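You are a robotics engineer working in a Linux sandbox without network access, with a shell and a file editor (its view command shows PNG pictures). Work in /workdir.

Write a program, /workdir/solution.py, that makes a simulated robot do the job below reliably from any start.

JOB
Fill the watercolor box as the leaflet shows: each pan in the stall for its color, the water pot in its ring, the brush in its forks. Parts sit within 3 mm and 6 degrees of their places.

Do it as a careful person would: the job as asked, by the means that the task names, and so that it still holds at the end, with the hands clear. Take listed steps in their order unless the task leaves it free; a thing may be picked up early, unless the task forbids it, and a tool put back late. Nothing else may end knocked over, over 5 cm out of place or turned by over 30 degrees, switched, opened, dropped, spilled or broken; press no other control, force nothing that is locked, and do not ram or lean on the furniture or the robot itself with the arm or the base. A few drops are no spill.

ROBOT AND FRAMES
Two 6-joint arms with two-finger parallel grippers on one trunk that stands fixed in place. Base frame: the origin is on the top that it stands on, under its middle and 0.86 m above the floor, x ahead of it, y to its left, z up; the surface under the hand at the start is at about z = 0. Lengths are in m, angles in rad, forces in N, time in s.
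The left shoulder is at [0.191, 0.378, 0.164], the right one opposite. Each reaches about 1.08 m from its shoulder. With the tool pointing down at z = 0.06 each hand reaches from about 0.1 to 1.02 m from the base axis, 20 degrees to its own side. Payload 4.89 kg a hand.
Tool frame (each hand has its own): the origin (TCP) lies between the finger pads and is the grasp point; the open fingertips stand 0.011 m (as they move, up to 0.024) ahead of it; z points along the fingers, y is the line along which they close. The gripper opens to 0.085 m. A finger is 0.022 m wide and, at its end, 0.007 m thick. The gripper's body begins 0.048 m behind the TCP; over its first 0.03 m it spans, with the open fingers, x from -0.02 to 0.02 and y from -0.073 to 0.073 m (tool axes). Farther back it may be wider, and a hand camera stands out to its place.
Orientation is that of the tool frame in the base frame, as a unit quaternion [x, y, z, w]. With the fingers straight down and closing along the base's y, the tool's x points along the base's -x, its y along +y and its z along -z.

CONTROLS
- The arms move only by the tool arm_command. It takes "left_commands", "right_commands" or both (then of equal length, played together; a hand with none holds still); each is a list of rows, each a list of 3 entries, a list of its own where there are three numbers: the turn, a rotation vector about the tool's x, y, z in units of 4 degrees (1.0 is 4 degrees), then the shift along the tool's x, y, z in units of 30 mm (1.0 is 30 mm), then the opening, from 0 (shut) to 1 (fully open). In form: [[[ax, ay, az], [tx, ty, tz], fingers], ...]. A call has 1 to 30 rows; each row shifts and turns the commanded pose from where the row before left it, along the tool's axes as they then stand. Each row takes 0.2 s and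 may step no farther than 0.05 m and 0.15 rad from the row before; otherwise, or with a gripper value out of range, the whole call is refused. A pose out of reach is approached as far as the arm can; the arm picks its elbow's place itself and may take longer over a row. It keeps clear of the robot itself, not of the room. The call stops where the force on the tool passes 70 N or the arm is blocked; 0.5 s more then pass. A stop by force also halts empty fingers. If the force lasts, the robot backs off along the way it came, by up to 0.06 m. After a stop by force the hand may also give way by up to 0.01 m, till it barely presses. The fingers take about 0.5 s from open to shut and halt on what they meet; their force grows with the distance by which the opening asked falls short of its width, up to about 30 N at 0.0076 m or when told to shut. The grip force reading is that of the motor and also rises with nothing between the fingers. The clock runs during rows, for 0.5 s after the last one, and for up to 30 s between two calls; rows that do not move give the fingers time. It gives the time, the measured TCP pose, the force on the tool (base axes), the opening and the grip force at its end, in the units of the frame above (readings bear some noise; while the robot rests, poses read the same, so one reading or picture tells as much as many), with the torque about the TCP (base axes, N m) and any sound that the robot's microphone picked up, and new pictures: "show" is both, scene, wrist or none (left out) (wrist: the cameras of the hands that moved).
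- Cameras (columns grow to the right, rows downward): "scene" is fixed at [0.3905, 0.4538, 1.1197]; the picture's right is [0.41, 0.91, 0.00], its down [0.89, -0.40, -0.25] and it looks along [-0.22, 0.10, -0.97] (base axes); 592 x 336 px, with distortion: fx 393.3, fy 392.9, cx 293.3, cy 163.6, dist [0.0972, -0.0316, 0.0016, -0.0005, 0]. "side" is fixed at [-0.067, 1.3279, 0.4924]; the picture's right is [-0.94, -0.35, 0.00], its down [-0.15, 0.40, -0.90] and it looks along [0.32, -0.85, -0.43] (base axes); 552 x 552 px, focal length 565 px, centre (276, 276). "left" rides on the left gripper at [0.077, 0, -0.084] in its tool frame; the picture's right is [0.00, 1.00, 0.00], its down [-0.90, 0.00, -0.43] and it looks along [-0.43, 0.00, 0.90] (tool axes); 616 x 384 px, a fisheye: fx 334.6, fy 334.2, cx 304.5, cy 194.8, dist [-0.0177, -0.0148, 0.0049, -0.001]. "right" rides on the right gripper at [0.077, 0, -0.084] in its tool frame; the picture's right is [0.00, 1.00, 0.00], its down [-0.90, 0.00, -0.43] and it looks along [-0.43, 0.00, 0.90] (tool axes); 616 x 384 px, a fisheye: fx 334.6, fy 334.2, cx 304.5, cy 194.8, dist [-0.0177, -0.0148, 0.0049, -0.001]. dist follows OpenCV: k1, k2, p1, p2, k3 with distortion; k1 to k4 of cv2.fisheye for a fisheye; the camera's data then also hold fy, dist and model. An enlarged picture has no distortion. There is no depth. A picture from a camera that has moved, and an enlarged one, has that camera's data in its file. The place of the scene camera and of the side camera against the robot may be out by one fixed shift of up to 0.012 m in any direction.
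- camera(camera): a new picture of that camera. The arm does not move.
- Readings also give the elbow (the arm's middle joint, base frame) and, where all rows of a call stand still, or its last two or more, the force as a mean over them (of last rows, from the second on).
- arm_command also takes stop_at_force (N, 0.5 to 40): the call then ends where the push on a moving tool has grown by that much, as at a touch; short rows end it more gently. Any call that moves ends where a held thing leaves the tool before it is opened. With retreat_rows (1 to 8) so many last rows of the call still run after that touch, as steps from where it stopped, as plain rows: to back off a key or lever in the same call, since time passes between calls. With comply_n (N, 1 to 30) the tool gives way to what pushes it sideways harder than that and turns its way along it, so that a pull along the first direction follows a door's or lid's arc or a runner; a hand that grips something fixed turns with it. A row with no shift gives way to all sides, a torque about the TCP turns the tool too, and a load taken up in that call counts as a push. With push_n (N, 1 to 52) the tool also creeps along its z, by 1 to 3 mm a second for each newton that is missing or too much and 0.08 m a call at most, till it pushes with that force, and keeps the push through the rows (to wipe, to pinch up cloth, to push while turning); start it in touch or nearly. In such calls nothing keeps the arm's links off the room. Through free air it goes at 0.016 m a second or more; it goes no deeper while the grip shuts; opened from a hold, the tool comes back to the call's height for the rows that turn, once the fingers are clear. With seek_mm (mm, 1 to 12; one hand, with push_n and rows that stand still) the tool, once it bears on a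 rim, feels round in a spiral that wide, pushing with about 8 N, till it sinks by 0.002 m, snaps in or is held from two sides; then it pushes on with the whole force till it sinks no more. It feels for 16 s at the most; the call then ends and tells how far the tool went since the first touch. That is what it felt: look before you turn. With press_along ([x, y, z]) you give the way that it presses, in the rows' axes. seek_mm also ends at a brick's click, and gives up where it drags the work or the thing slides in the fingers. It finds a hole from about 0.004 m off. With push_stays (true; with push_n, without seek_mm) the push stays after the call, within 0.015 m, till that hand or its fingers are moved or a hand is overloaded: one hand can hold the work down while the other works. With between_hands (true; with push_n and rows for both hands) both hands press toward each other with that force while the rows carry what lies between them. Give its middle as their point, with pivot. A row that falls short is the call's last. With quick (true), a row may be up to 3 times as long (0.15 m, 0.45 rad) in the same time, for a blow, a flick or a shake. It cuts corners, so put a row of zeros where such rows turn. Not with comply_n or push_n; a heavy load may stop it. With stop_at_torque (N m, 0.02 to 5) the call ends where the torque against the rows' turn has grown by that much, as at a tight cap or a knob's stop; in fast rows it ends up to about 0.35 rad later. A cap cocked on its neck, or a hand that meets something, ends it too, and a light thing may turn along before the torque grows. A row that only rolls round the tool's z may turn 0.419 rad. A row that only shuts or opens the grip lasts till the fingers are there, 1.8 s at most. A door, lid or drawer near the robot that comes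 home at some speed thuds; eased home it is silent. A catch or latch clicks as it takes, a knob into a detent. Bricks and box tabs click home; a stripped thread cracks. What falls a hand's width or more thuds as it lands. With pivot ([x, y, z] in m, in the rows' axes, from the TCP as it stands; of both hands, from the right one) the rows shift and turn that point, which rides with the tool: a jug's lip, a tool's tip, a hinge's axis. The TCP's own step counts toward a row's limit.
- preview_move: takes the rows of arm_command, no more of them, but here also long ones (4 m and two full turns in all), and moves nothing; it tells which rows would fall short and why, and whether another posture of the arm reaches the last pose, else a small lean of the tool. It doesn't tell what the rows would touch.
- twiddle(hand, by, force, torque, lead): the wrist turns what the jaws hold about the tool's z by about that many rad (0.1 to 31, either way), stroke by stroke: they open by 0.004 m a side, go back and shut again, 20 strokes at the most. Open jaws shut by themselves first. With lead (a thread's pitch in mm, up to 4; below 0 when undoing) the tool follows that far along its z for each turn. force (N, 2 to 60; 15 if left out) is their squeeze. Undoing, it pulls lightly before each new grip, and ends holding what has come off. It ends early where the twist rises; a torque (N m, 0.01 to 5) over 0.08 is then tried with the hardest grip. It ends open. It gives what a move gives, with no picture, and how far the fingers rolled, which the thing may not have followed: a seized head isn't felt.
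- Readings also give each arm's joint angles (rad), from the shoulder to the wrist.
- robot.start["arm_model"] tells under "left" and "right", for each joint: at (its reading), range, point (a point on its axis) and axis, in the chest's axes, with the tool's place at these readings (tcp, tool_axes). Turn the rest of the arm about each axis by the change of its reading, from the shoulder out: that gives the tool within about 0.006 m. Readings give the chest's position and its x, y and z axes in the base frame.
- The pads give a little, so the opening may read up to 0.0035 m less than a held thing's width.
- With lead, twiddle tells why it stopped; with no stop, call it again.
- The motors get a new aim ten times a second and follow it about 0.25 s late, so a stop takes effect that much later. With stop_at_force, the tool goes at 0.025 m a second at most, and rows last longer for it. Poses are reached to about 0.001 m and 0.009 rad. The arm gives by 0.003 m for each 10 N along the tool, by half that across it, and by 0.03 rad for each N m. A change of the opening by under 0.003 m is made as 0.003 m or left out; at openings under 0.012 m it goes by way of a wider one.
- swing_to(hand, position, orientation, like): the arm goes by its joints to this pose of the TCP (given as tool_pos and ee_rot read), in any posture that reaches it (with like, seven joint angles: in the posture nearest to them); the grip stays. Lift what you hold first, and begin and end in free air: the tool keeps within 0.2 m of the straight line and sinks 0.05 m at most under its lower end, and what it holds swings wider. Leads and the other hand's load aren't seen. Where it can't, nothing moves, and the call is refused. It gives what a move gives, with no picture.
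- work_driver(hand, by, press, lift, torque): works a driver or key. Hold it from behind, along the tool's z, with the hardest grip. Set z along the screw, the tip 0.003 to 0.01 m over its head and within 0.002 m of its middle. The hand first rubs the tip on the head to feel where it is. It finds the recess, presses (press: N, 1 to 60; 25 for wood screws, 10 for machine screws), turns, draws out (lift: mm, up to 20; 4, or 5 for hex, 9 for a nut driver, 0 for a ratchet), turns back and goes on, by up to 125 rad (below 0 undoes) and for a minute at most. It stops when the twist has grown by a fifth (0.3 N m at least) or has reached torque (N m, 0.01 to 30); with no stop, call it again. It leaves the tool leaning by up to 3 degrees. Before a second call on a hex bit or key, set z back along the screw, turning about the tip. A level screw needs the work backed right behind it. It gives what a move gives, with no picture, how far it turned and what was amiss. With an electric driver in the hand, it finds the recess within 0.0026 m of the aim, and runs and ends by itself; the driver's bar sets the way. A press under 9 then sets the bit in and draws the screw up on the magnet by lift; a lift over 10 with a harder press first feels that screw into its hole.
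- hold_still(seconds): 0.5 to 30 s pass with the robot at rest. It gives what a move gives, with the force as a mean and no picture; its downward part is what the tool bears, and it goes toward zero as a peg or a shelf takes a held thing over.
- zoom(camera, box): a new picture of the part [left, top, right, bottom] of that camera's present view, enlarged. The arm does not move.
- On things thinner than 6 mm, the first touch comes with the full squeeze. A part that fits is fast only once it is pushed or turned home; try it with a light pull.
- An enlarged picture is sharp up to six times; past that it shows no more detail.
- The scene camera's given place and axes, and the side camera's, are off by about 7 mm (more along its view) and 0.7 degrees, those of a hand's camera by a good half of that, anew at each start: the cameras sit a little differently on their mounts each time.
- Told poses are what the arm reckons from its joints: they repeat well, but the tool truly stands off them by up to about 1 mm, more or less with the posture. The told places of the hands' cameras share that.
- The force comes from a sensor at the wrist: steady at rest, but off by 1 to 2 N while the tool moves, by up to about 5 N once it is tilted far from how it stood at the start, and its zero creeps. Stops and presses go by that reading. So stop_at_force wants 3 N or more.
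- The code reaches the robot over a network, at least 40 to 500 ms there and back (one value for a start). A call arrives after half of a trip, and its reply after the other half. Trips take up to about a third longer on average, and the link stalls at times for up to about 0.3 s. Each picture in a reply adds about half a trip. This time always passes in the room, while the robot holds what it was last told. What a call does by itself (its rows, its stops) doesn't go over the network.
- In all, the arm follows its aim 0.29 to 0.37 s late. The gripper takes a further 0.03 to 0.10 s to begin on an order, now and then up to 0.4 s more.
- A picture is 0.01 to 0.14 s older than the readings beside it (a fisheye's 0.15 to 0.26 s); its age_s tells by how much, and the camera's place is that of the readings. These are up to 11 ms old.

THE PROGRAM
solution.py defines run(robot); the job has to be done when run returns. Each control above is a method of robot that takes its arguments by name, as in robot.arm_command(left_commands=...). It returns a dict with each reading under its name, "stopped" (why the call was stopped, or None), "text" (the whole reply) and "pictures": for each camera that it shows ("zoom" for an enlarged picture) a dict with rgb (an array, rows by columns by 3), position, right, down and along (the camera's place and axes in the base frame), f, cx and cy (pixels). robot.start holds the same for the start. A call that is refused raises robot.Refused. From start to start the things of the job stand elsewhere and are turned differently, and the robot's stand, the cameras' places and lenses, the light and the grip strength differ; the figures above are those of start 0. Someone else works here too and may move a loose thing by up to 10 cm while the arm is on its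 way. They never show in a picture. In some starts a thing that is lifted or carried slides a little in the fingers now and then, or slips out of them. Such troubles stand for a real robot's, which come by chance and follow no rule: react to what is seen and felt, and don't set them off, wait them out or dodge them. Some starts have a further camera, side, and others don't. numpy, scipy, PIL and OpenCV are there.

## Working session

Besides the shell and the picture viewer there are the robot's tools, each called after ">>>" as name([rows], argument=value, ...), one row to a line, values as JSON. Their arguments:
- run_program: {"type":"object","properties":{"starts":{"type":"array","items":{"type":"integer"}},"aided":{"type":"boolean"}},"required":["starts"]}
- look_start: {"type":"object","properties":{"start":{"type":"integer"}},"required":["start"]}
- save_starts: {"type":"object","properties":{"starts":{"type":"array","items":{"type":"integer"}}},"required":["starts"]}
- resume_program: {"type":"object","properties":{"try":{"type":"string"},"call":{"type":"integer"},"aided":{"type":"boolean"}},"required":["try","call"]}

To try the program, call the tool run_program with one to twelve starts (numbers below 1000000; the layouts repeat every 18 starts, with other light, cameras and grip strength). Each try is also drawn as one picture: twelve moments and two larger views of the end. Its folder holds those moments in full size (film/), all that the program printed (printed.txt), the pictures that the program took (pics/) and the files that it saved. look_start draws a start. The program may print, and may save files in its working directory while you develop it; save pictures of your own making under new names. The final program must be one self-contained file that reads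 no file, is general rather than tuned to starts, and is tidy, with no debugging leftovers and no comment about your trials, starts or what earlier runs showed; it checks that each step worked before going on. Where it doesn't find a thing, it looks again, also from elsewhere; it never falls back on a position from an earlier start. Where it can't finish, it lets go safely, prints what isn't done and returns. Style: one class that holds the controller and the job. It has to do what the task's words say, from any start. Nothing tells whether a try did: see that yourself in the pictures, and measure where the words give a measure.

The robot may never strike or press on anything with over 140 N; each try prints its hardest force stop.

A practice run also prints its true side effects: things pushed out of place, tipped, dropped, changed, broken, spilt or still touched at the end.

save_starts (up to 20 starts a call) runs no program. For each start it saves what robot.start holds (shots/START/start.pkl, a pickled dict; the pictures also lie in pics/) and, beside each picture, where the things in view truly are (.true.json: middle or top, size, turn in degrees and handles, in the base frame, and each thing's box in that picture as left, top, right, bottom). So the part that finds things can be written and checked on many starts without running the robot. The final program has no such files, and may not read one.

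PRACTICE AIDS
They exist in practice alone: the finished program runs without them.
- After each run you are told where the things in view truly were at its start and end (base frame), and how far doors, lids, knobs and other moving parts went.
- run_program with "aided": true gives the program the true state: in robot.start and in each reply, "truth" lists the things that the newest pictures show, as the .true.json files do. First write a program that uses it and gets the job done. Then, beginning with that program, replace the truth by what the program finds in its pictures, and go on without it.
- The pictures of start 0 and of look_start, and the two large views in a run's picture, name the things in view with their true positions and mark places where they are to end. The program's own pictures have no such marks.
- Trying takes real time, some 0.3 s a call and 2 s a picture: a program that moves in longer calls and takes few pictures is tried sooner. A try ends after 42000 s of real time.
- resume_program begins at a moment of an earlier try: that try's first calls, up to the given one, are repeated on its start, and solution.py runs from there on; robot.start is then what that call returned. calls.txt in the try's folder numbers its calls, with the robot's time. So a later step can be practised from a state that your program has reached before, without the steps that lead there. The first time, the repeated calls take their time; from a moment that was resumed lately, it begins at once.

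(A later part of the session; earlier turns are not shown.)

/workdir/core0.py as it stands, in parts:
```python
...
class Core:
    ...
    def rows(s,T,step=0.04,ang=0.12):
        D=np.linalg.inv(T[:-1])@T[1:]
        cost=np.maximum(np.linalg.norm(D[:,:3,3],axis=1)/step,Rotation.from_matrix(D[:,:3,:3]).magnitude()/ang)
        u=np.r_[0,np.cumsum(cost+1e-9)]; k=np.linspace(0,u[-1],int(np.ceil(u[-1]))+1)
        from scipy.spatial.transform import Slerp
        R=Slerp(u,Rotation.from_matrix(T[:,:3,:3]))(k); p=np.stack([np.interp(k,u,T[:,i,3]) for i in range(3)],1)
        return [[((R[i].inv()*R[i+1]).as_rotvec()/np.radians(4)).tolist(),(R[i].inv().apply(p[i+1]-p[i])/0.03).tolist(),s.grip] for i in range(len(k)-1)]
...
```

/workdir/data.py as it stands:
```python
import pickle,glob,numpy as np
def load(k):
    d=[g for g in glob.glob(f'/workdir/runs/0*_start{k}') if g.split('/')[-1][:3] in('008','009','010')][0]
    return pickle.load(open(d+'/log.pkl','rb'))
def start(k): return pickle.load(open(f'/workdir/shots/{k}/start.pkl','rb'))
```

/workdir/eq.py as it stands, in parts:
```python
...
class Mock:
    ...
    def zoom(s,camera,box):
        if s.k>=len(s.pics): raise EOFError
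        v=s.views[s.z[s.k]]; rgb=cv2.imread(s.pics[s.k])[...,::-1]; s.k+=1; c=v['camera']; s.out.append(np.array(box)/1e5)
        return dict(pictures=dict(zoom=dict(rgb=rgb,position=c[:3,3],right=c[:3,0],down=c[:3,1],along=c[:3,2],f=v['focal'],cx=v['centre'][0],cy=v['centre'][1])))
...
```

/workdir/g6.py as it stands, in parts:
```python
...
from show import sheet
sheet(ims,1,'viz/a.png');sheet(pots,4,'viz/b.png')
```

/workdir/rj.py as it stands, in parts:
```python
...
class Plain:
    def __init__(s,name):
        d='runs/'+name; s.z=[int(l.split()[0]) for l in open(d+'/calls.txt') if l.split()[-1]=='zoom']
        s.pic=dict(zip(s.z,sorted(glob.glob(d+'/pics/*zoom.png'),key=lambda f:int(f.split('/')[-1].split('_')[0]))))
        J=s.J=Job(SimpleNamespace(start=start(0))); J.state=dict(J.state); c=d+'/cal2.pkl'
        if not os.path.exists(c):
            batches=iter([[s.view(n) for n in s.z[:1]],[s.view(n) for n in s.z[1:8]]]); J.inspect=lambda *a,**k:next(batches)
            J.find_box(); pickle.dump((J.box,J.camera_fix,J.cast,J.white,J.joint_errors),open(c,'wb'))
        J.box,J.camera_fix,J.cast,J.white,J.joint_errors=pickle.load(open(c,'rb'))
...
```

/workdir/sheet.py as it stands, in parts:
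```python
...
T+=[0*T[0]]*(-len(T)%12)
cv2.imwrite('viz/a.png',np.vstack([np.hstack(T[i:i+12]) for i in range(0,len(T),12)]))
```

>>> run_program(starts=[266,267,268,269,270,271,272,273,274,275,276,277])

```text
start 266: the program ran to its end; ended at 663 s after 287 calls; force stops 0; side effects: none; picture: runs/030_start266/film.png
truly, at the start (base frame, m): paint pan middle [0.397, 0.351, 0.016], turned -88.0 degrees; paint pan middle [0.294, 0.726, 0.016], turned 91.0 degrees; paint pan middle [0.264, 0.249, 0.016], turned 44.0 degrees; paint pan middle [0.136, 0.718, 0.012], turned -179.0 degrees; paint pan middle [0.298, 0.771, 0.016], turned -119.0 degrees; paint pan middle [0.364, 0.218, 0.016], turned -172.0 degrees; paint pan middle [0.39, 0.798, 0.016], turned -73.0 degrees; paint pan middle [0.23, 0.308, 0.016], turned -153.0 degrees; paint pan middle [0.357, 0.661, 0.016], turned -72.0 degrees; paint pan middle [0.406, 0.276, 0.014], turned 131.0 degrees; water pot middle [0.157, 0.846, 0.021], turned -143.0 degrees; pocket brush middle [0.356, 0.308, 0.013], turned -90.0 degrees; airbrush colour cup middle [0.38, 0.91, 0.016], turned 90.0 degrees; airbrush colour cup middle [0.38, 0.97, 0.016], turned 90.0 degrees; yellow t-shirt middle [0.242, 0.97, 0.032], its own corners (two of the hem, then the upper outer ends) [[0.186, 0.932, 0.001], [0.226, 0.953, 0.001], [0.322, 0.922, 0.005], [0.203, 1.061, 0.001]], the middle of its top edge [0.318, 1.017, 0.009], 23% lying open; ultrasonic run key middle [0.471, 0.858, 0.03], slid to -0.0 (shut 0.0, open 0.004)
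truly, at the end (base frame, m): paint pan middle [0.262, 0.603, 0.02], turned -90.0 degrees; paint pan middle [0.262, 0.575, 0.02], turned 91.0 degrees; paint pan middle [0.262, 0.548, 0.02], turned 90.0 degrees; paint pan middle [0.262, 0.519, 0.02], turned -90.0 degrees; paint pan middle [0.262, 0.491, 0.02], turned 90.0 degrees; paint pan middle [0.2, 0.603, 0.02], turned -90.0 degrees; paint pan middle [0.2, 0.575, 0.02], turned 90.0 degrees; paint pan middle [0.199, 0.547, 0.02], turned -90.0 degrees; paint pan middle [0.2, 0.519, 0.02], turned -90.0 degrees; paint pan middle [0.2, 0.491, 0.02], turned -89.0 degrees; water pot middle [0.255, 0.444, 0.029], turned 12.0 degrees; pocket brush middle [0.23, 0.532, 0.028], turned -90.0 degrees; watercolor box middle [0.28, 0.519, 0.02], turned -90.0 degrees; watercolor parts board middle [0.28, 0.52, 0.006], turned -90.0 degrees; painting bench top left drawer middle [0.277, 0.68, -0.13], slid to 0.0 (shut 0.0, open 0.601); watercolor leaflet middle [0.552, 0.548, 0.133], turned -86.0 degrees
truly, parts that move: ultrasonic run key slides from 0 (shut) to 4 (open) mm: -0 at the start, -0 to -0 on the way, -0 at the end; brush spinner crank turns from 0 (shut) to 360 (open) degrees: 0 at the start, 0 to 0 on the way, 0 at the end; painting bench top left drawer slides from 0 (shut) to 601 (open) mm: 0 at the start, 0 to 0 on the way, 0 at the end; painting bench top right drawer slides from 0 (shut) to 601 (open) mm: 0 at the start, 0 to 0 on the way, 0 at the end; painting bench bottom left drawer slides from 0 (shut) to 601 (open) mm: 0 at the start, 0 to 0 on the way, 0 at the end
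The box is filled.

start 267: the program ran to its end; ended at 784 s after 328 calls; force stops 0; side effects: none; picture: runs/030_start267/film.png
truly, at the start (base frame, m): paint pan middle [0.325, 0.216, 0.016], turned 104.0 degrees; paint pan middle [0.294, 0.771, 0.016], turned -151.0 degrees; paint pan middle [0.234, 0.225, 0.016], turned -89.0 degrees; paint pan middle [0.3, 0.85, 0.012], turned 90.0 degrees; paint pan middle [0.413, 0.704, 0.012], turned 90.0 degrees; paint pan middle [0.152, 0.219, 0.014], turned -43.0 degrees; paint pan middle [0.24, 0.82, 0.016], turned 72.0 degrees; paint pan middle [0.244, 0.358, 0.016], turned 152.0 degrees; paint pan middle [0.373, 0.796, 0.016], turned -144.0 degrees; paint pan middle [0.408, 0.309, 0.014], turned -151.0 degrees; water pot middle [0.353, 0.701, 0.025], turned -115.0 degrees; pocket brush middle [0.356, 0.308, 0.013], turned -90.0 degrees; glass muller middle [0.33, -0.05, 0.05], turned 90.0 degrees; yellow t-shirt middle [0.242, 0.97, 0.032], its own corners (two of the hem, then the upper outer ends) [[0.186, 0.932, 0.001], [0.226, 0.953, 0.001], [0.322, 0.922, 0.005], [0.203, 1.061, 0.001]], the middle of its top edge [0.318, 1.017, 0.009], 23% lying open; paint rag middle [0.256, 0.092, 0.001], its own corners [[0.336, 0.02, 0.001], [0.328, 0.168, 0.003], [0.181, 0.162, 0.003], [0.189, 0.015, 0.002]], 100% lying open; rinsing jar middle [0.49, 0.23, 0.05], turned 90.0 degrees
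truly, at the end (base frame, m): paint pan middle [0.262, 0.603, 0.02], turned -90.0 degrees; paint pan middle [0.263, 0.576, 0.02], turned 90.0 degrees; paint pan middle [0.263, 0.547, 0.02], turned 90.0 degrees; paint pan middle [0.262, 0.519, 0.02], turned 90.0 degrees; paint pan middle [0.262, 0.492, 0.02], turned -90.0 degrees; paint pan middle [0.2, 0.603, 0.02], turned 89.0 degrees; paint pan middle [0.2, 0.576, 0.02], turned 90.0 degrees; paint pan middle [0.2, 0.548, 0.02], turned -90.0 degrees; paint pan middle [0.201, 0.519, 0.02], turned 90.0 degrees; paint pan middle [0.201, 0.491, 0.02], turned 90.0 degrees; water pot middle [0.255, 0.444, 0.029], turned -178.0 degrees; pocket brush middle [0.23, 0.533, 0.028], turned -90.0 degrees; watercolor box middle [0.28, 0.519, 0.02], turned -90.0 degrees; watercolor parts board middle [0.28, 0.52, 0.006], turned -90.0 degrees; painting bench top left drawer middle [0.277, 0.68, -0.13], slid to 0.0 (shut 0.0, open 0.601); airbrush colour cup middle [0.38, 0.91, 0.016], turned 90.0 degrees
truly, parts that move: brush spinner crank turns from 0 (shut) to 360 (open) degrees: 0 at the start, 0 to 0 on the way, 0 at the end; ultrasonic run key slides from 0 (shut) to 4 (open) mm: -0 at the start, -0 to -0 on the way, -0 at the end; painting bench top left drawer slides from 0 (shut) to 601 (open) mm: 0 at the start, 0 to 0 on the way, 0 at the end; painting bench top right drawer slides from 0 (shut) to 601 (open) mm: 0 at the start, 0 to 0 on the way, 0 at the end; painting bench bottom left drawer slides from 0 (shut) to 601 (open) mm: 0 at the start, 0 to 0 on the way, 0 at the end; painting bench bottom right drawer slides from 0 (shut) to 601 (open) mm: 0 at the start, 0 to 0 on the way, 0 at the end
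The box is filled.

start 268: the program ran to its end; ended at 777 s after 344 calls; force stops 0; side effects: none; picture: runs/030_start268/film.png
truly, at the start (base frame, m): paint pan middle [0.303, 0.235, 0.016], turned 79.0 degrees; paint pan middle [0.349, 0.789, 0.016], turned -115.0 degrees; paint pan middle [0.15, 0.312, 0.013], turned 149.0 degrees; paint pan middle [0.412, 0.657, 0.013], turned 77.0 degrees; paint pan middle [0.257, 0.67, 0.016], turned 147.0 degrees; paint pan middle [0.412, 0.247, 0.013], turned -80.0 degrees; paint pan middle [0.146, 0.835, 0.012], turned -61.0 degrees; paint pan middle [0.285, 0.376, 0.016], turned 111.0 degrees; paint pan middle [0.276, 0.803, 0.016], turned 99.0 degrees; paint pan middle [0.252, 0.194, 0.012], turned 8.0 degrees; water pot middle [0.337, 0.711, 0.025], turned 106.0 degrees; pocket brush middle [0.356, 0.308, 0.013], turned -90.0 degrees; glass muller middle [0.33, -0.05, 0.05], turned 90.0 degrees; airbrush colour cup middle [0.38, 0.91, 0.016], turned 90.0 degrees; airbrush colour cup middle [0.38, 0.97, 0.016], turned 90.0 degrees; ultrasonic run key middle [0.471, 0.858, 0.03], slid to -0.0 (shut 0.0, open 0.004)
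truly, at the end (base frame, m): paint pan middle [0.262, 0.604, 0.02], turned 90.0 degrees; paint pan middle [0.262, 0.575, 0.02], turned -90.0 degrees; paint pan middle [0.262, 0.548, 0.02], turned -90.0 degrees; paint pan middle [0.263, 0.519, 0.02], turned -90.0 degrees; paint pan middle [0.263, 0.491, 0.02], turned 90.0 degrees; paint pan middle [0.2, 0.603, 0.02], turned -90.0 degrees; paint pan middle [0.201, 0.575, 0.02], turned 90.0 degrees; paint pan middle [0.2, 0.547, 0.02], turned -90.0 degrees; paint pan middle [0.2, 0.519, 0.02], turned -90.0 degrees; paint pan middle [0.2, 0.492, 0.02], turned -90.0 degrees; water pot middle [0.255, 0.444, 0.029], turned 85.0 degrees; pocket brush middle [0.231, 0.532, 0.028], turned -90.0 degrees; watercolor box middle [0.28, 0.519, 0.02], turned -90.0 degrees; watercolor parts board middle [0.28, 0.52, 0.006], turned -90.0 degrees; painting bench top left drawer middle [0.277, 0.68, -0.13], slid to 0.0 (shut 0.0, open 0.601); airbrush colour cup middle [0.38, 0.91, 0.016], turned 90.0 degrees
truly, parts that move: ultrasonic run key slides from 0 (shut) to 4 (open) mm: -0 at the start, -0 to -0 on the way, -0 at the end; brush spinner crank turns from 0 (shut) to 360 (open) degrees: 0 at the start, 0 to 0 on the way, 0 at the end; painting bench top left drawer slides from 0 (shut) to 601 (open) mm: 0 at the start, 0 to 0 on the way, 0 at the end; painting bench top right drawer slides from 0 (shut) to 601 (open) mm: 0 at the start, 0 to 0 on the way, 0 at the end; painting bench bottom left drawer slides from 0 (shut) to 601 (open) mm: 0 at the start, 0 to 0 on the way, 0 at the end
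teal pan: it isn't where it was
The box is filled.

start 269: the program ran to its end; ended at 808 s after 348 calls; force stops 0; side effects: none; picture: runs/030_start269/film.png
truly, at the start (base frame, m): paint pan middle [0.165, 0.2, 0.013], turned 4.0 degrees; paint pan middle [0.145, 0.716, 0.012], turned -155.0 degrees; paint pan middle [0.195, 0.254, 0.016], turned 96.0 degrees; paint pan middle [0.348, 0.783, 0.016], turned 179.0 degrees; paint pan middle [0.264, 0.84, 0.013], turned -27.0 degrees; paint pan middle [0.215, 0.362, 0.016], turned 122.0 degrees; paint pan middle [0.248, 0.783, 0.016], turned 171.0 degrees; paint pan middle [0.289, 0.281, 0.016], turned -159.0 degrees; paint pan middle [0.258, 0.661, 0.016], turned -46.0 degrees; paint pan middle [0.41, 0.358, 0.012], turned 0.0 degrees; water pot middle [0.349, 0.846, 0.021], turned 16.0 degrees; pocket brush middle [0.356, 0.308, 0.013], turned -90.0 degrees; ink bottle middle [0.767, 0.063, 0.321], turned -89.0 degrees; ink bottle middle [0.78, -0.007, 0.321], turned -59.0 degrees; ink bottle middle [0.776, -0.065, 0.321], turned -103.0 degrees; airbrush colour cup middle [0.38, 0.91, 0.016], turned 90.0 degrees
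truly, at the end (base frame, m): paint pan middle [0.262, 0.604, 0.02], turned -90.0 degrees; paint pan middle [0.262, 0.576, 0.02], turned 91.0 degrees; paint pan middle [0.262, 0.548, 0.02], turned -90.0 degrees; paint pan middle [0.262, 0.52, 0.02], turned 90.0 degrees; paint pan middle [0.262, 0.491, 0.02], turned 90.0 degrees; paint pan middle [0.2, 0.604, 0.02], turned -90.0 degrees; paint pan middle [0.2, 0.576, 0.02], turned 90.0 degrees; paint pan middle [0.2, 0.548, 0.02], turned -90.0 degrees; paint pan middle [0.2, 0.519, 0.02], turned 90.0 degrees; paint pan middle [0.2, 0.492, 0.02], turned -90.0 degrees; water pot middle [0.255, 0.445, 0.029], turned 118.0 degrees; pocket brush middle [0.231, 0.533, 0.028], turned -90.0 degrees; watercolor box middle [0.28, 0.52, 0.02], turned -90.0 degrees; watercolor parts board middle [0.28, 0.52, 0.006], turned -90.0 degrees; airbrush colour cup middle [0.38, 0.91, 0.016], turned 90.0 degrees; yellow t-shirt middle [0.242, 0.97, 0.032], its own corners (two of the hem, then the upper outer ends) [[0.186, 0.932, 0.001], [0.226, 0.953, 0.001], [0.322, 0.922, 0.005], [0.203, 1.061, 0.001]], the middle of its top edge [0.318, 1.017, 0.009], 23% lying open
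truly, parts that move: ultrasonic run key slides from 0 (shut) to 4 (open) mm: -0 at the start, -0 to -0 on the way, -0 at the end; brush spinner crank turns from 0 (shut) to 360 (open) degrees: 0 at the start, 0 to 0 on the way, 0 at the end
red pan: it isn't where it was
The box is filled.

start 270: the program ran to its end; ended at 759 s after 310 calls; force stops 0; side effects: none; picture: runs/030_start270/film.png
truly, at the start (base frame, m): paint pan middle [0.253, 0.667, 0.016], turned 130.0 degrees; paint pan middle [0.352, 0.668, 0.016], turned 97.0 degrees; paint pan middle [0.269, 0.22, 0.016], turned -75.0 degrees; paint pan middle [0.144, 0.762, 0.008], turned -3.0 degrees; paint pan middle [0.328, 0.8, 0.016], turned 77.0 degrees; paint pan middle [0.233, 0.312, 0.016], turned 23.0 degrees; paint pan middle [0.223, 0.803, 0.016], turned 164.0 degrees; paint pan middle [0.177, 0.222, 0.016], turned -161.0 degrees; paint pan middle [0.148, 0.834, 0.013], turned -101.0 degrees; paint pan middle [0.291, 0.346, 0.016], turned -149.0 degrees; water pot middle [0.266, 0.73, 0.025], turned 52.0 degrees; pocket brush middle [0.356, 0.308, 0.013], turned -90.0 degrees; airbrush colour cup middle [0.38, 0.91, 0.016], turned 90.0 degrees; airbrush colour cup middle [0.38, 0.97, 0.016], turned 90.0 degrees; ultrasonic run key middle [0.471, 0.858, 0.03], slid to -0.0 (shut 0.0, open 0.004); yellow t-shirt middle [0.242, 0.97, 0.032], its own corners (two of the hem, then the upper outer ends) [[0.186, 0.932, 0.001], [0.226, 0.953, 0.001], [0.322, 0.922, 0.005], [0.203, 1.061, 0.001]], the middle of its top edge [0.318, 1.017, 0.009], 23% lying open
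truly, at the end (base frame, m): paint pan middle [0.261, 0.604, 0.02], turned -89.0 degrees; paint pan middle [0.261, 0.575, 0.02], turned 90.0 degrees; paint pan middle [0.261, 0.547, 0.02], turned 90.0 degrees; paint pan middle [0.261, 0.52, 0.02], turned 90.0 degrees; paint pan middle [0.261, 0.492, 0.02], turned -90.0 degrees; paint pan middle [0.199, 0.604, 0.02], turned 90.0 degrees; paint pan middle [0.199, 0.575, 0.02], turned 90.0 degrees; paint pan middle [0.2, 0.547, 0.02], turned -90.0 degrees; paint pan middle [0.199, 0.519, 0.02], turned 90.0 degrees; paint pan middle [0.199, 0.491, 0.02], turned -90.0 degrees; water pot middle [0.254, 0.445, 0.029], turned -8.0 degrees; pocket brush middle [0.23, 0.532, 0.028], turned -90.0 degrees; watercolor box middle [0.279, 0.52, 0.02], turned -90.0 degrees; watercolor parts board middle [0.28, 0.52, 0.006], turned -90.0 degrees; painting bench top left drawer middle [0.277, 0.68, -0.13], slid to 0.0 (shut 0.0, open 0.601); watercolor leaflet middle [0.535, 0.554, 0.133], turned -85.0 degrees
truly, parts that move: ultrasonic run key slides from 0 (shut) to 4 (open) mm: -0 at the start, -0 to -0 on the way, -0 at the end; brush spinner crank turns from 0 (shut) to 360 (open) degrees: 0 at the start, 0 to 0 on the way, 0 at the end; painting bench top left drawer slides from 0 (shut) to 601 (open) mm: 0 at the start, 0 to 0 on the way, 0 at the end; painting bench top right drawer slides from 0 (shut) to 601 (open) mm: 0 at the start, 0 to 0 on the way, 0 at the end; painting bench bottom left drawer slides from 0 (shut) to 601 (open) mm: 0 at the start, 0 to 0 on the way, 0 at the end; painting bench bottom right drawer slides from 0 (shut) to 601 (open) mm: 0 at the start, 0 to 0 on the way, 0 at the end
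purple pan: it isn't held as it should be
The box is filled.

start 271: the program ran to its end; ended at 717 s after 323 calls; force stops 0; side effects: none; picture: runs/030_start271/film.png
truly, at the start (base frame, m): paint pan middle [0.214, 0.228, 0.016], turned 162.0 degrees; paint pan middle [0.351, 0.66, 0.016], turned -14.0 degrees; paint pan middle [0.159, 0.197, 0.013], turned 2.0 degrees; paint pan middle [0.336, 0.735, 0.016], turned -139.0 degrees; paint pan middle [0.21, 0.765, 0.016], turned 97.0 degrees; paint pan middle [0.15, 0.303, 0.013], turned -65.0 degrees; paint pan middle [0.405, 0.82, 0.015], turned -149.0 degrees; paint pan middle [0.219, 0.276, 0.016], turned -104.0 degrees; paint pan middle [0.278, 0.844, 0.013], turned 40.0 degrees; paint pan middle [0.205, 0.368, 0.016], turned -85.0 degrees; water pot middle [0.19, 0.829, 0.025], turned 98.0 degrees; pocket brush middle [0.356, 0.308, 0.013], turned -90.0 degrees; yellow t-shirt middle [0.242, 0.97, 0.032], its own corners (two of the hem, then the upper outer ends) [[0.186, 0.932, 0.001], [0.226, 0.953, 0.001], [0.322, 0.922, 0.005], [0.203, 1.061, 0.001]], the middle of its top edge [0.318, 1.017, 0.009], 23% lying open; airbrush colour cup middle [0.38, 0.91, 0.016], turned 90.0 degrees; glass muller middle [0.33, -0.05, 0.05], turned 90.0 degrees; airbrush colour cup middle [0.38, 0.97, 0.016], turned 90.0 degrees
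truly, at the end (base frame, m): paint pan middle [0.261, 0.604, 0.02], turned -90.0 degrees; paint pan middle [0.261, 0.575, 0.02], turned -90.0 degrees; paint pan middle [0.262, 0.547, 0.02], turned 90.0 degrees; paint pan middle [0.261, 0.52, 0.02], turned -90.0 degrees; paint pan middle [0.262, 0.492, 0.02], turned -90.0 degrees; paint pan middle [0.2, 0.603, 0.02], turned 90.0 degrees; paint pan middle [0.199, 0.575, 0.02], turned 90.0 degrees; paint pan middle [0.199, 0.547, 0.02], turned 90.0 degrees; paint pan middle [0.199, 0.519, 0.02], turned -90.0 degrees; paint pan middle [0.199, 0.491, 0.02], turned -90.0 degrees; water pot middle [0.254, 0.444, 0.029], turned 32.0 degrees; pocket brush middle [0.23, 0.532, 0.028], turned -91.0 degrees; watercolor box middle [0.279, 0.519, 0.02], turned -90.0 degrees; watercolor parts board middle [0.28, 0.52, 0.006], turned -90.0 degrees; airbrush colour cup middle [0.38, 0.91, 0.016], turned 90.0 degrees; yellow t-shirt middle [0.242, 0.97, 0.032], its own corners (two of the hem, then the upper outer ends) [[0.186, 0.932, 0.001], [0.226, 0.953, 0.001], [0.322, 0.922, 0.005], [0.203, 1.061, 0.001]], the middle of its top edge [0.318, 1.017, 0.009], 23% lying open
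truly, parts that move: brush spinner crank turns from 0 (shut) to 360 (open) degrees: 0 at the start, 0 to 0 on the way, 0 at the end; ultrasonic run key slides from 0 (shut) to 4 (open) mm: -0 at the start, -0 to -0 on the way, -0 at the end
teal pan: it isn't where it was
The box is filled.

start 272: the program ran to its end; ended at 802 s after 322 calls; force stops 0; side effects: none; picture: runs/030_start272/film.png
truly, at the start (base frame, m): paint pan middle [0.225, 0.313, 0.016], turned -25.0 degrees; paint pan middle [0.41, 0.721, 0.013], turned -36.0 degrees; paint pan middle [0.15, 0.217, 0.013], turned 111.0 degrees; paint pan middle [0.175, 0.814, 0.016], turned -180.0 degrees; paint pan middle [0.33, 0.669, 0.016], turned -126.0 degrees; paint pan middle [0.406, 0.371, 0.014], turned 56.0 degrees; paint pan middle [0.385, 0.798, 0.016], turned 148.0 degrees; paint pan middle [0.229, 0.197, 0.013], turned 37.0 degrees; paint pan middle [0.346, 0.733, 0.016], turned -127.0 degrees; paint pan middle [0.164, 0.315, 0.016], turned -80.0 degrees; water pot middle [0.315, 0.822, 0.025], turned 26.0 degrees; pocket brush middle [0.356, 0.308, 0.013], turned -90.0 degrees; yellow t-shirt middle [0.242, 0.97, 0.032], its own corners (two of the hem, then the upper outer ends) [[0.186, 0.932, 0.001], [0.226, 0.953, 0.001], [0.322, 0.922, 0.005], [0.203, 1.061, 0.001]], the middle of its top edge [0.318, 1.017, 0.009], 23% lying open; airbrush colour cup middle [0.38, 0.91, 0.016], turned 90.0 degrees; airbrush colour cup middle [0.38, 0.97, 0.016], turned 90.0 degrees; separated paint bottle middle [0.38, 1.08, 0.048], turned 90.0 degrees
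truly, at the end (base frame, m): paint pan middle [0.263, 0.604, 0.02], turned 90.0 degrees; paint pan middle [0.263, 0.576, 0.02], turned 90.0 degrees; paint pan middle [0.263, 0.549, 0.02], turned -90.0 degrees; paint pan middle [0.263, 0.52, 0.02], turned -90.0 degrees; paint pan middle [0.263, 0.492, 0.02], turned 90.0 degrees; paint pan middle [0.201, 0.604, 0.02], turned 90.0 degrees; paint pan middle [0.201, 0.576, 0.02], turned 90.0 degrees; paint pan middle [0.201, 0.548, 0.02], turned 90.0 degrees; paint pan middle [0.201, 0.52, 0.02], turned 90.0 degrees; paint pan middle [0.201, 0.492, 0.02], turned -90.0 degrees; water pot middle [0.255, 0.445, 0.029], turned -21.0 degrees; pocket brush middle [0.231, 0.533, 0.028], turned -90.0 degrees; watercolor box middle [0.281, 0.52, 0.02], turned -90.0 degrees; watercolor parts board middle [0.28, 0.52, 0.006], turned -90.0 degrees; watercolor leaflet middle [0.552, 0.565, 0.133], turned -94.0 degrees; airbrush colour cup middle [0.38, 0.91, 0.016], turned 90.0 degrees
truly, parts that move: brush spinner crank turns from 0 (shut) to 360 (open) degrees: 0 at the start, 0 to 0 on the way, 0 at the end; ultrasonic run key slides from 0 (shut) to 4 (open) mm: -0 at the start, -0 to -0 on the way, -0 at the end
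The box is filled.

start 273: the program ran to its end; ended at 813 s after 325 calls; force stops 0; side effects: none; picture: runs/030_start273/film.png
truly, at the start (base frame, m): paint pan middle [0.412, 0.238, 0.013], turned -140.0 degrees; paint pan middle [0.24, 0.847, 0.012], turned 63.0 degrees; paint pan middle [0.336, 0.203, 0.014], turned -163.0 degrees; paint pan middle [0.334, 0.73, 0.016], turned -12.0 degrees; paint pan middle [0.413, 0.715, 0.008], turned -178.0 degrees; paint pan middle [0.146, 0.22, 0.013], turned 65.0 degrees; paint pan middle [0.415, 0.84, 0.008], turned 58.0 degrees; paint pan middle [0.309, 0.272, 0.016], turned -94.0 degrees; paint pan middle [0.301, 0.668, 0.016], turned -96.0 degrees; paint pan middle [0.228, 0.202, 0.014], turned -40.0 degrees; water pot middle [0.212, 0.672, 0.025], turned -118.0 degrees; pocket brush middle [0.356, 0.308, 0.013], turned -90.0 degrees; watercolor leaflet middle [0.561, 0.511, 0.133], turned -89.0 degrees; watercolor box middle [0.28, 0.52, 0.02], turned -90.0 degrees; watercolor parts board middle [0.28, 0.52, 0.006], turned -90.0 degrees; glass muller middle [0.33, -0.05, 0.05], turned 90.0 degrees
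truly, at the end (base frame, m): paint pan middle [0.262, 0.604, 0.02], turned 91.0 degrees; paint pan middle [0.263, 0.576, 0.02], turned -90.0 degrees; paint pan middle [0.262, 0.547, 0.02], turned -90.0 degrees; paint pan middle [0.263, 0.519, 0.02], turned -90.0 degrees; paint pan middle [0.262, 0.491, 0.02], turned -90.0 degrees; paint pan middle [0.2, 0.603, 0.02], turned -90.0 degrees; paint pan middle [0.2, 0.575, 0.02], turned -90.0 degrees; paint pan middle [0.2, 0.547, 0.02], turned 90.0 degrees; paint pan middle [0.2, 0.519, 0.02], turned -90.0 degrees; paint pan middle [0.2, 0.491, 0.02], turned -90.0 degrees; water pot middle [0.255, 0.445, 0.029], turned -170.0 degrees; pocket brush middle [0.231, 0.532, 0.028], turned -90.0 degrees; watercolor box middle [0.28, 0.52, 0.02], turned -90.0 degrees; watercolor parts board middle [0.28, 0.52, 0.006], turned -90.0 degrees; painting bench top left drawer middle [0.277, 0.68, -0.13], slid to 0.0 (shut 0.0, open 0.601); airbrush colour cup middle [0.38, 0.91, 0.016], turned 90.0 degrees
truly, parts that move: brush spinner crank turns from 0 (shut) to 360 (open) degrees: 0 at the start, 0 to 0 on the way, 0 at the end; ultrasonic run key slides from 0 (shut) to 4 (open) mm: -0 at the start, -0 to -0 on the way, -0 at the end; painting bench top left drawer slides from 0 (shut) to 601 (open) mm: 0 at the start, 0 to 0 on the way, 0 at the end; painting bench top right drawer slides from 0 (shut) to 601 (open) mm: 0 at the start, 0 to 0 on the way, 0 at the end; painting bench bottom left drawer slides from 0 (shut) to 601 (open) mm: 0 at the start, 0 to 0 on the way, 0 at the end; painting bench bottom right drawer slides from 0 (shut) to 601 (open) mm: 0 at the start, 0 to 0 on the way, 0 at the end
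The box is filled.

start 274: the program ran to its end; ended at 833 s after 362 calls; force stops 0; side effects: none; picture: runs/030_start274/film.png
truly, at the start (base frame, m): paint pan middle [0.291, 0.288, 0.016], turned 31.0 degrees; paint pan middle [0.163, 0.769, 0.016], turned -89.0 degrees; paint pan middle [0.238, 0.216, 0.016], turned -77.0 degrees; paint pan middle [0.343, 0.672, 0.016], turned -173.0 degrees; paint pan middle [0.145, 0.838, 0.008], turned -16.0 degrees; paint pan middle [0.15, 0.286, 0.012], turned -180.0 degrees; paint pan middle [0.264, 0.824, 0.016], turned -134.0 degrees; paint pan middle [0.166, 0.233, 0.016], turned -135.0 degrees; paint pan middle [0.365, 0.821, 0.016], turned 120.0 degrees; paint pan middle [0.294, 0.689, 0.016], turned -71.0 degrees; water pot middle [0.183, 0.697, 0.025], turned 127.0 degrees; pocket brush middle [0.356, 0.308, 0.013], turned -90.0 degrees; airbrush colour cup middle [0.38, 0.91, 0.016], turned 90.0 degrees; airbrush colour cup middle [0.38, 0.97, 0.016], turned 90.0 degrees; glass muller middle [0.33, -0.05, 0.05], turned 90.0 degrees; ultrasonic run key middle [0.471, 0.858, 0.03], slid to -0.0 (shut 0.0, open 0.004)
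truly, at the end (base frame, m): paint pan middle [0.262, 0.604, 0.02], turned 90.0 degrees; paint pan middle [0.261, 0.575, 0.02], turned -90.0 degrees; paint pan middle [0.261, 0.547, 0.02], turned 90.0 degrees; paint pan middle [0.261, 0.52, 0.02], turned -89.0 degrees; paint pan middle [0.262, 0.492, 0.02], turned -90.0 degrees; paint pan middle [0.199, 0.604, 0.02], turned -90.0 degrees; paint pan middle [0.2, 0.575, 0.02], turned -90.0 degrees; paint pan middle [0.2, 0.547, 0.02], turned 90.0 degrees; paint pan middle [0.2, 0.519, 0.02], turned 90.0 degrees; paint pan middle [0.2, 0.492, 0.02], turned -90.0 degrees; water pot middle [0.255, 0.444, 0.029], turned 67.0 degrees; pocket brush middle [0.23, 0.531, 0.028], turned -90.0 degrees; watercolor box middle [0.28, 0.52, 0.02], turned -90.0 degrees; watercolor parts board middle [0.28, 0.52, 0.006], turned -90.0 degrees; watercolor leaflet middle [0.549, 0.552, 0.133], turned -97.0 degrees; airbrush colour cup middle [0.38, 0.91, 0.016], turned 90.0 degrees
truly, parts that move: ultrasonic run key slides from 0 (shut) to 4 (open) mm: -0 at the start, -0 to -0 on the way, -0 at the end; brush spinner crank turns from 0 (shut) to 360 (open) degrees: 0 at the start, 0 to 0 on the way, 0 at the end
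The box is filled.

start 275: the program ran to its end; ended at 729 s after 336 calls; force stops 0; side effects: none; picture: runs/030_start275/film.png
truly, at the start (base frame, m): paint pan middle [0.317, 0.256, 0.016], turned 30.0 degrees; paint pan middle [0.213, 0.799, 0.016], turned 50.0 degrees; paint pan middle [0.404, 0.25, 0.015], turned -74.0 degrees; paint pan middle [0.413, 0.779, 0.012], turned 1.0 degrees; paint pan middle [0.205, 0.672, 0.016], turned -88.0 degrees; paint pan middle [0.163, 0.217, 0.016], turned -70.0 degrees; paint pan middle [0.344, 0.747, 0.016], turned 98.0 degrees; paint pan middle [0.414, 0.347, 0.013], turned 59.0 degrees; paint pan middle [0.257, 0.687, 0.016], turned 70.0 degrees; paint pan middle [0.241, 0.381, 0.016], turned -73.0 degrees; water pot middle [0.311, 0.807, 0.025], turned -54.0 degrees; pocket brush middle [0.356, 0.308, 0.013], turned -90.0 degrees; glass mulling slab middle [0.52, -0.05, 0.005], turned -90.0 degrees; glass muller middle [0.33, -0.05, 0.05], turned 90.0 degrees; rinsing jar middle [0.49, 0.23, 0.05], turned 90.0 degrees; ink bottle middle [0.767, 0.063, 0.321], turned -89.0 degrees
truly, at the end (base frame, m): paint pan middle [0.262, 0.603, 0.02], turned 90.0 degrees; paint pan middle [0.262, 0.575, 0.02], turned -90.0 degrees; paint pan middle [0.262, 0.548, 0.02], turned 90.0 degrees; paint pan middle [0.263, 0.52, 0.02], turned -90.0 degrees; paint pan middle [0.262, 0.491, 0.02], turned -90.0 degrees; paint pan middle [0.2, 0.604, 0.02], turned 90.0 degrees; paint pan middle [0.2, 0.575, 0.02], turned -90.0 degrees; paint pan middle [0.2, 0.548, 0.02], turned 90.0 degrees; paint pan middle [0.201, 0.52, 0.02], turned 90.0 degrees; paint pan middle [0.201, 0.491, 0.02],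 turned -90.0 degrees; water pot middle [0.255, 0.444, 0.029], turned -105.0 degrees; pocket brush middle [0.231, 0.532, 0.028], turned -90.0 degrees; watercolor box middle [0.28, 0.52, 0.02], turned -90.0 degrees; watercolor parts board middle [0.28, 0.52, 0.006], turned -90.0 degrees; painting bench top left drawer middle [0.277, 0.68, -0.13], slid to 0.0 (shut 0.0, open 0.601); airbrush colour cup middle [0.38, 0.91, 0.016], turned 90.0 degrees
truly, parts that move: ultrasonic run key slides from 0 (shut) to 4 (open) mm: -0 at the start, -0 to -0 on the way, -0 at the end; brush spinner crank turns from 0 (shut) to 360 (open) degrees: 0 at the start, 0 to 0 on the way, 0 at the end; painting bench top left drawer slides from 0 (shut) to 601 (open) mm: 0 at the start, 0 to 0 on the way, 0 at the end; painting bench top right drawer slides from 0 (shut) to 601 (open) mm: 0 at the start, 0 to 0 on the way, 0 at the end; painting bench bottom left drawer slides from 0 (shut) to 601 (open) mm: 0 at the start, 0 to 0 on the way, 0 at the end; painting bench bottom right drawer slides from 0 (shut) to 601 (open) mm: 0 at the start, 0 to 0 on the way, 0 at the end
teal pan: it isn't where it was
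The box is filled.

start 276: the program ran to its end; ended at 684 s after 301 calls; force stops 0; side effects: none; picture: runs/030_start276/film.png
truly, at the start (base frame, m): paint pan middle [0.275, 0.368, 0.016], turned -98.0 degrees; paint pan middle [0.234, 0.759, 0.016], turned 44.0 degrees; paint pan middle [0.273, 0.206, 0.015], turned 160.0 degrees; paint pan middle [0.357, 0.673, 0.016], turned -9.0 degrees; paint pan middle [0.145, 0.799, 0.012], turned -10.0 degrees; paint pan middle [0.305, 0.302, 0.016], turned -68.0 degrees; paint pan middle [0.321, 0.775, 0.016], turned 75.0 degrees; paint pan middle [0.208, 0.318, 0.016], turned 131.0 degrees; paint pan middle [0.214, 0.68, 0.016], turned -115.0 degrees; paint pan middle [0.182, 0.226, 0.016], turned -158.0 degrees; water pot middle [0.282, 0.838, 0.023], turned 8.0 degrees; pocket brush middle [0.356, 0.308, 0.013], turned -90.0 degrees; glass mulling slab middle [0.52, -0.05, 0.005], turned -90.0 degrees; glass muller middle [0.33, -0.05, 0.05], turned 90.0 degrees; rinsing jar middle [0.49, 0.23, 0.05], turned 90.0 degrees; ink bottle middle [0.767, 0.063, 0.321], turned -89.0 degrees
truly, at the end (base frame, m): paint pan middle [0.263, 0.603, 0.02], turned 90.0 degrees; paint pan middle [0.263, 0.575, 0.02], turned 90.0 degrees; paint pan middle [0.263, 0.547, 0.02], turned 90.0 degrees; paint pan middle [0.263, 0.52, 0.02], turned -90.0 degrees; paint pan middle [0.262, 0.491, 0.02], turned 90.0 degrees; paint pan middle [0.2, 0.604, 0.02], turned 89.0 degrees; paint pan middle [0.201, 0.575, 0.02], turned 90.0 degrees; paint pan middle [0.201, 0.547, 0.02], turned -90.0 degrees; paint pan middle [0.201, 0.52, 0.02], turned -90.0 degrees; paint pan middle [0.2, 0.491, 0.02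], turned -90.0 degrees; water pot middle [0.256, 0.445, 0.029], turned -178.0 degrees; pocket brush middle [0.232, 0.532, 0.028], turned -90.0 degrees; watercolor box middle [0.281, 0.52, 0.02], turned -90.0 degrees; watercolor parts board middle [0.28, 0.52, 0.006], turned -90.0 degrees; watercolor leaflet middle [0.549, 0.567, 0.133], turned -85.0 degrees; airbrush colour cup middle [0.38, 0.91, 0.016], turned 90.0 degrees
truly, parts that move: ultrasonic run key slides from 0 (shut) to 4 (open) mm: -0 at the start, -0 to -0 on the way, -0 at the end; brush spinner crank turns from 0 (shut) to 360 (open) degrees: 0 at the start, 0 to 0 on the way, 0 at the end
yellow pan: it isn't where it was
The box is filled.

start 277: the program ran to its end; ended at 647 s after 305 calls; force stops 0; side effects: none; picture: runs/030_start277/film.png
truly, at the start (base frame, m): paint pan middle [0.244, 0.374, 0.016], turned 172.0 degrees; paint pan middle [0.41, 0.758, 0.013], turned 60.0 degrees; paint pan middle [0.295, 0.204, 0.014], turned -50.0 degrees; paint pan middle [0.246, 0.761, 0.016], turned 153.0 degrees; paint pan middle [0.243, 0.825, 0.016], turned -173.0 degrees; paint pan middle [0.273, 0.284, 0.016], turned -116.0 degrees; paint pan middle [0.393, 0.672, 0.016], turned -106.0 degrees; paint pan middle [0.221, 0.197, 0.013], turned -122.0 degrees; paint pan middle [0.307, 0.789, 0.016], turned -160.0 degrees; paint pan middle [0.182, 0.339, 0.016], turned 154.0 degrees; water pot middle [0.306, 0.676, 0.025], turned 123.0 degrees; pocket brush middle [0.356, 0.308, 0.013], turned -90.0 degrees; yellow t-shirt middle [0.242, 0.97, 0.032], its own corners (two of the hem, then the upper outer ends) [[0.186, 0.932, 0.001], [0.226, 0.953, 0.001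], [0.322, 0.922, 0.005], [0.203, 1.061, 0.001]], the middle of its top edge [0.318, 1.017, 0.009], 23% lying open; glass muller middle [0.33, -0.05, 0.05], turned 90.0 degrees; airbrush colour cup middle [0.38, 0.91, 0.016], turned 90.0 degrees; airbrush colour cup middle [0.38, 0.97, 0.016], turned 90.0 degrees
truly, at the end (base frame, m): paint pan middle [0.263, 0.603, 0.02], turned -90.0 degrees; paint pan middle [0.263, 0.575, 0.02], turned -90.0 degrees; paint pan middle [0.262, 0.547, 0.02], turned -90.0 degrees; paint pan middle [0.262, 0.52, 0.02], turned -90.0 degrees; paint pan middle [0.262, 0.491, 0.02], turned 90.0 degrees; paint pan middle [0.2, 0.603, 0.02], turned -90.0 degrees; paint pan middle [0.2, 0.575, 0.02], turned 90.0 degrees; paint pan middle [0.201, 0.548, 0.02], turned -90.0 degrees; paint pan middle [0.2, 0.519, 0.02], turned 90.0 degrees; paint pan middle [0.2, 0.491, 0.02], turned 90.0 degrees; water pot middle [0.255, 0.444, 0.029], turned 89.0 degrees; pocket brush middle [0.23, 0.533, 0.028], turned -90.0 degrees; watercolor box middle [0.28, 0.52, 0.02], turned -90.0 degrees; watercolor parts board middle [0.28, 0.52, 0.006], turned -90.0 degrees; airbrush colour cup middle [0.38, 0.91, 0.016], turned 90.0 degrees; yellow t-shirt middle [0.242, 0.97, 0.032], its own corners (two of the hem, then the upper outer ends) [[0.186, 0.932, 0.001], [0.226, 0.953, 0.001], [0.322, 0.922, 0.005], [0.203, 1.061, 0.001]], the middle of its top edge [0.318, 1.017, 0.009], 23% lying open
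truly, parts that move: brush spinner crank turns from 0 (shut) to 360 (open) degrees: 0 at the start, 0 to 0 on the way, 0 at the end; ultrasonic run key slides from 0 (shut) to 4 (open) mm: -0 at the start, -0 to -0 on the way, -0 at the end
The box is filled.
```

```bash
cd /workdir && export OMP_NUM_THREADS=1 OPENBLAS_NUM_THREADS=1; md5sum solution.py job_v10.py runs/030_start2*/solution.py | cut -c1-32 | sort | uniq -c; grep -nE "^(import|from) " solution.py; grep -nE "open\(|pickle|imwrite|truth|np\.(load|save)|TODO|print\(" solution.py; grep -c "^class " solution.py; python - <<'E'
from rj import *
S=260
def tile(f,label):
    im=cv2.imread(f); k=min(S/im.shape[1],S/im.shape[0]); im=cv2.resize(im,None,fx=k,fy=k,interpolation=cv2.INTER_AREA)
    c=np.zeros((S,S,3),np.uint8); c[:im.shape[0],:im.shape[1]]=im[:S,:S]; cv2.putText(c,label,(3,S-8),0,.6,(0,255,255),2); return c
def pics(run):
    d='runs/'+run; z=[int(l.split()[0]) for l in open(d+'/calls.txt') if l.split()[-1]=='zoom']
    return dict(zip(z,sorted(glob.glob(d+'/pics/*zoom.png'),key=lambda f:int(f.split('/')[-1].split('_')[0]))))
T=[]
for k in range(266,278):
    P=pics('030_start%d'%k); T.append(tile(P[sorted(P)[-2]],str(k)))
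T.append(tile(pics('022_start243')[41],'leaflet')); T+=[0*T[0]]*2
cv2.imwrite('viz/a.png',np.vstack([np.hstack(T[i:i+5]) for i in range(0,15,5)]))
# mishaps: a last look followed by grip + move + zoom (pan gone), or a pick with no picture in the hand (slip)
S=150; rows=[]
for k in (268,269,271,275,276):
    P=pics('030_start%d'%k); Z=sorted(P)
    C=[i for i in range(10,len(Z)-4) if Z[i+1]-Z[i] in(3,4)]
    def plain(i):
        im=cv2.imread(P[Z[i]]).astype(float); h,w=im.shape[:2]; return im[h//4:3*h//4,w//3:2*w//3].std((0,1)).mean()
    i=min(C,key=plain); rows.append(np.hstack([tile(P[Z[j]],'%d #%d'%(k,Z[j])) for j in range(i-2,i+6)]))
P=pics('030_start270'); Z=sorted(P); i=next(i for i in range(10,len(Z)) if Z[i+1]-Z[i]>=5)
rows.append(np.hstack([tile(P[Z[j]],'270 #%d'%Z[j]) for j in range(i-2,i+6)]))
cv2.imwrite('viz/b.png',np.vstack(rows))
E
```

```text
     14 444795d797c9841cd9c26b1726fe2bd6
11:import functools
12:import itertools
13:from types import SimpleNamespace
15:import cv2
16:import numpy as np
17:from scipy.ndimage import gaussian_filter1d
18:from scipy.optimize import least_squares
19:from scipy.spatial.transform import Rotation, Slerp
1486:                print(f"{part.name}: {mishap}")
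1516:            print(f"Stopped: {trouble}")
1519:        print(f"Not in place: {', '.join(left)}." if left else "The box is filled.")
1
```

View /workdir/viz/a.png

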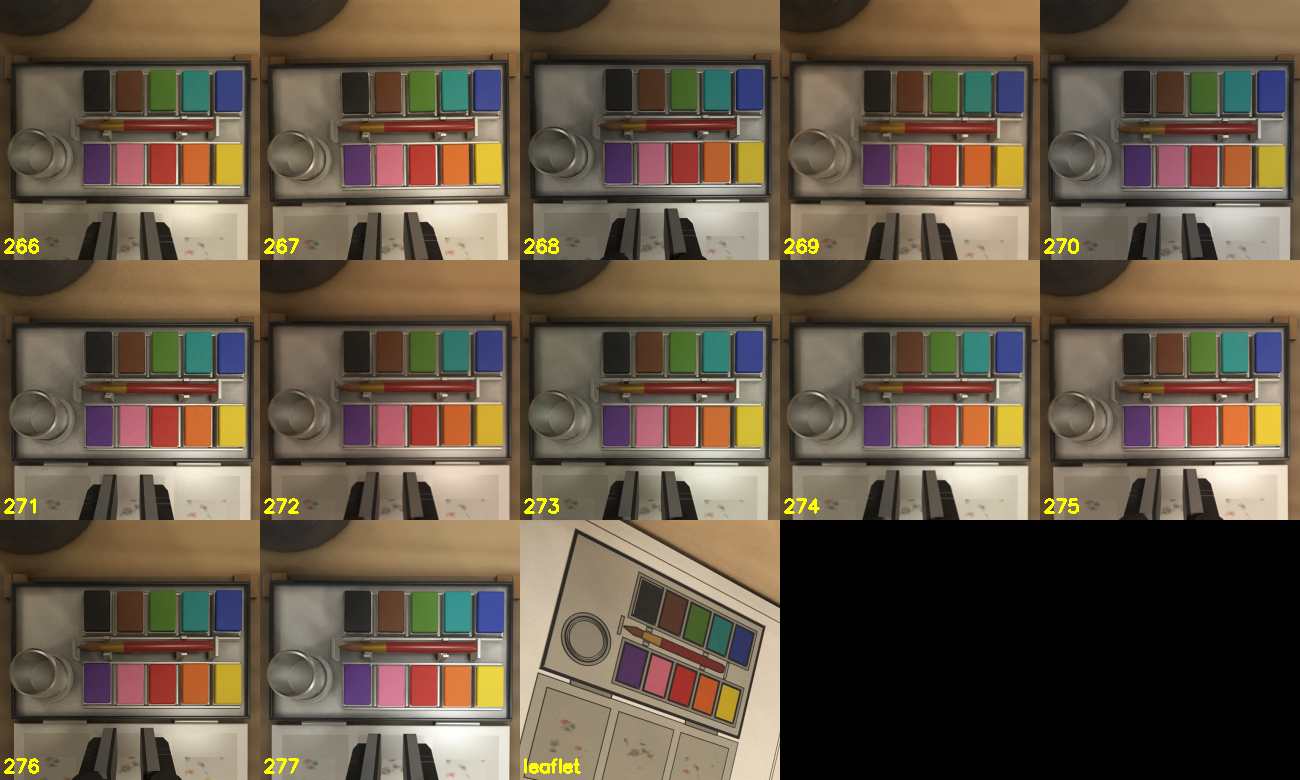

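View /workdir/viz/b.png

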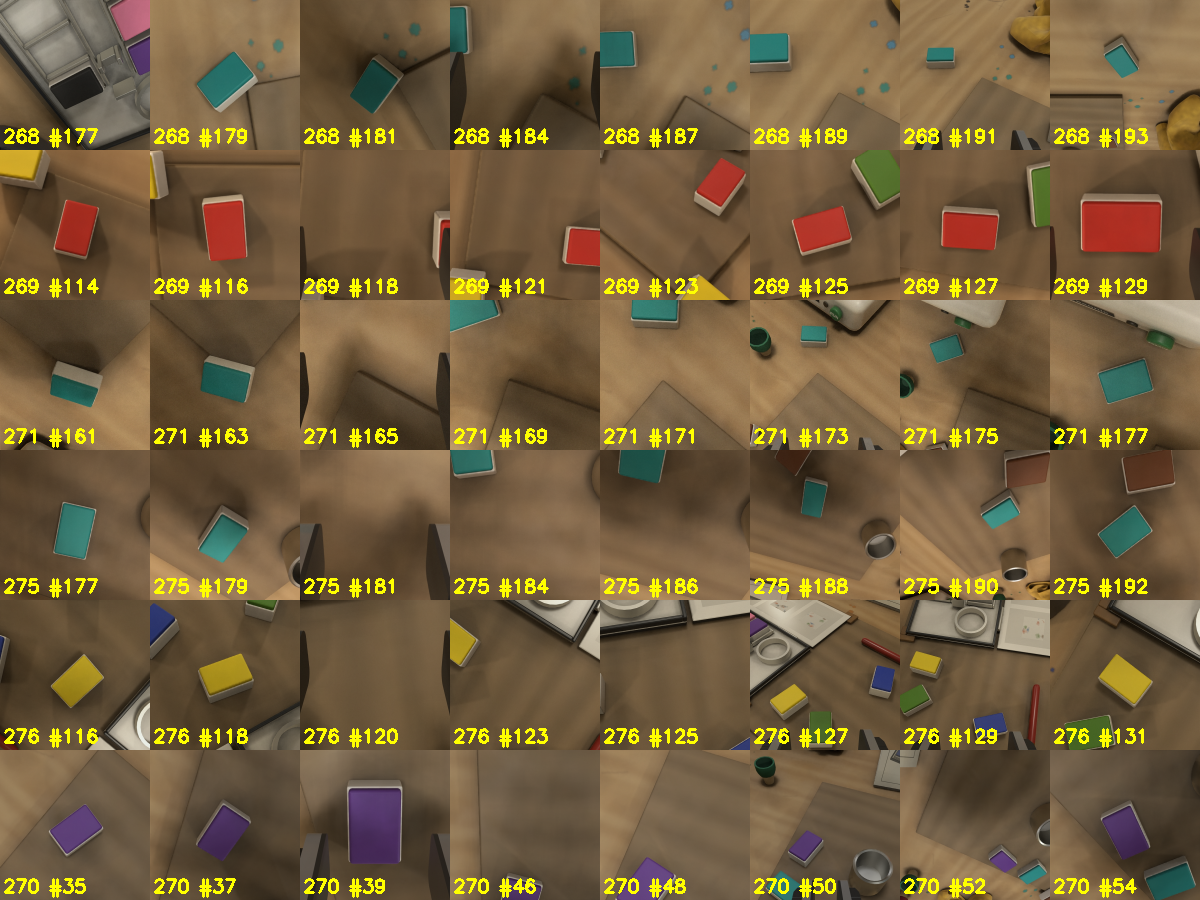

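```bash
cd /workdir && md5sum solution.py job_v10.py && python3 -m py_compile solution.py && echo compiled && grep -nE "open\(|truth|pickle|imwrite|imread" solution.py | head
```

```text
444795d797c9841cd9c26b1726fe2bd6  solution.py
444795d797c9841cd9c26b1726fe2bd6  job_v10.py
compiled
```

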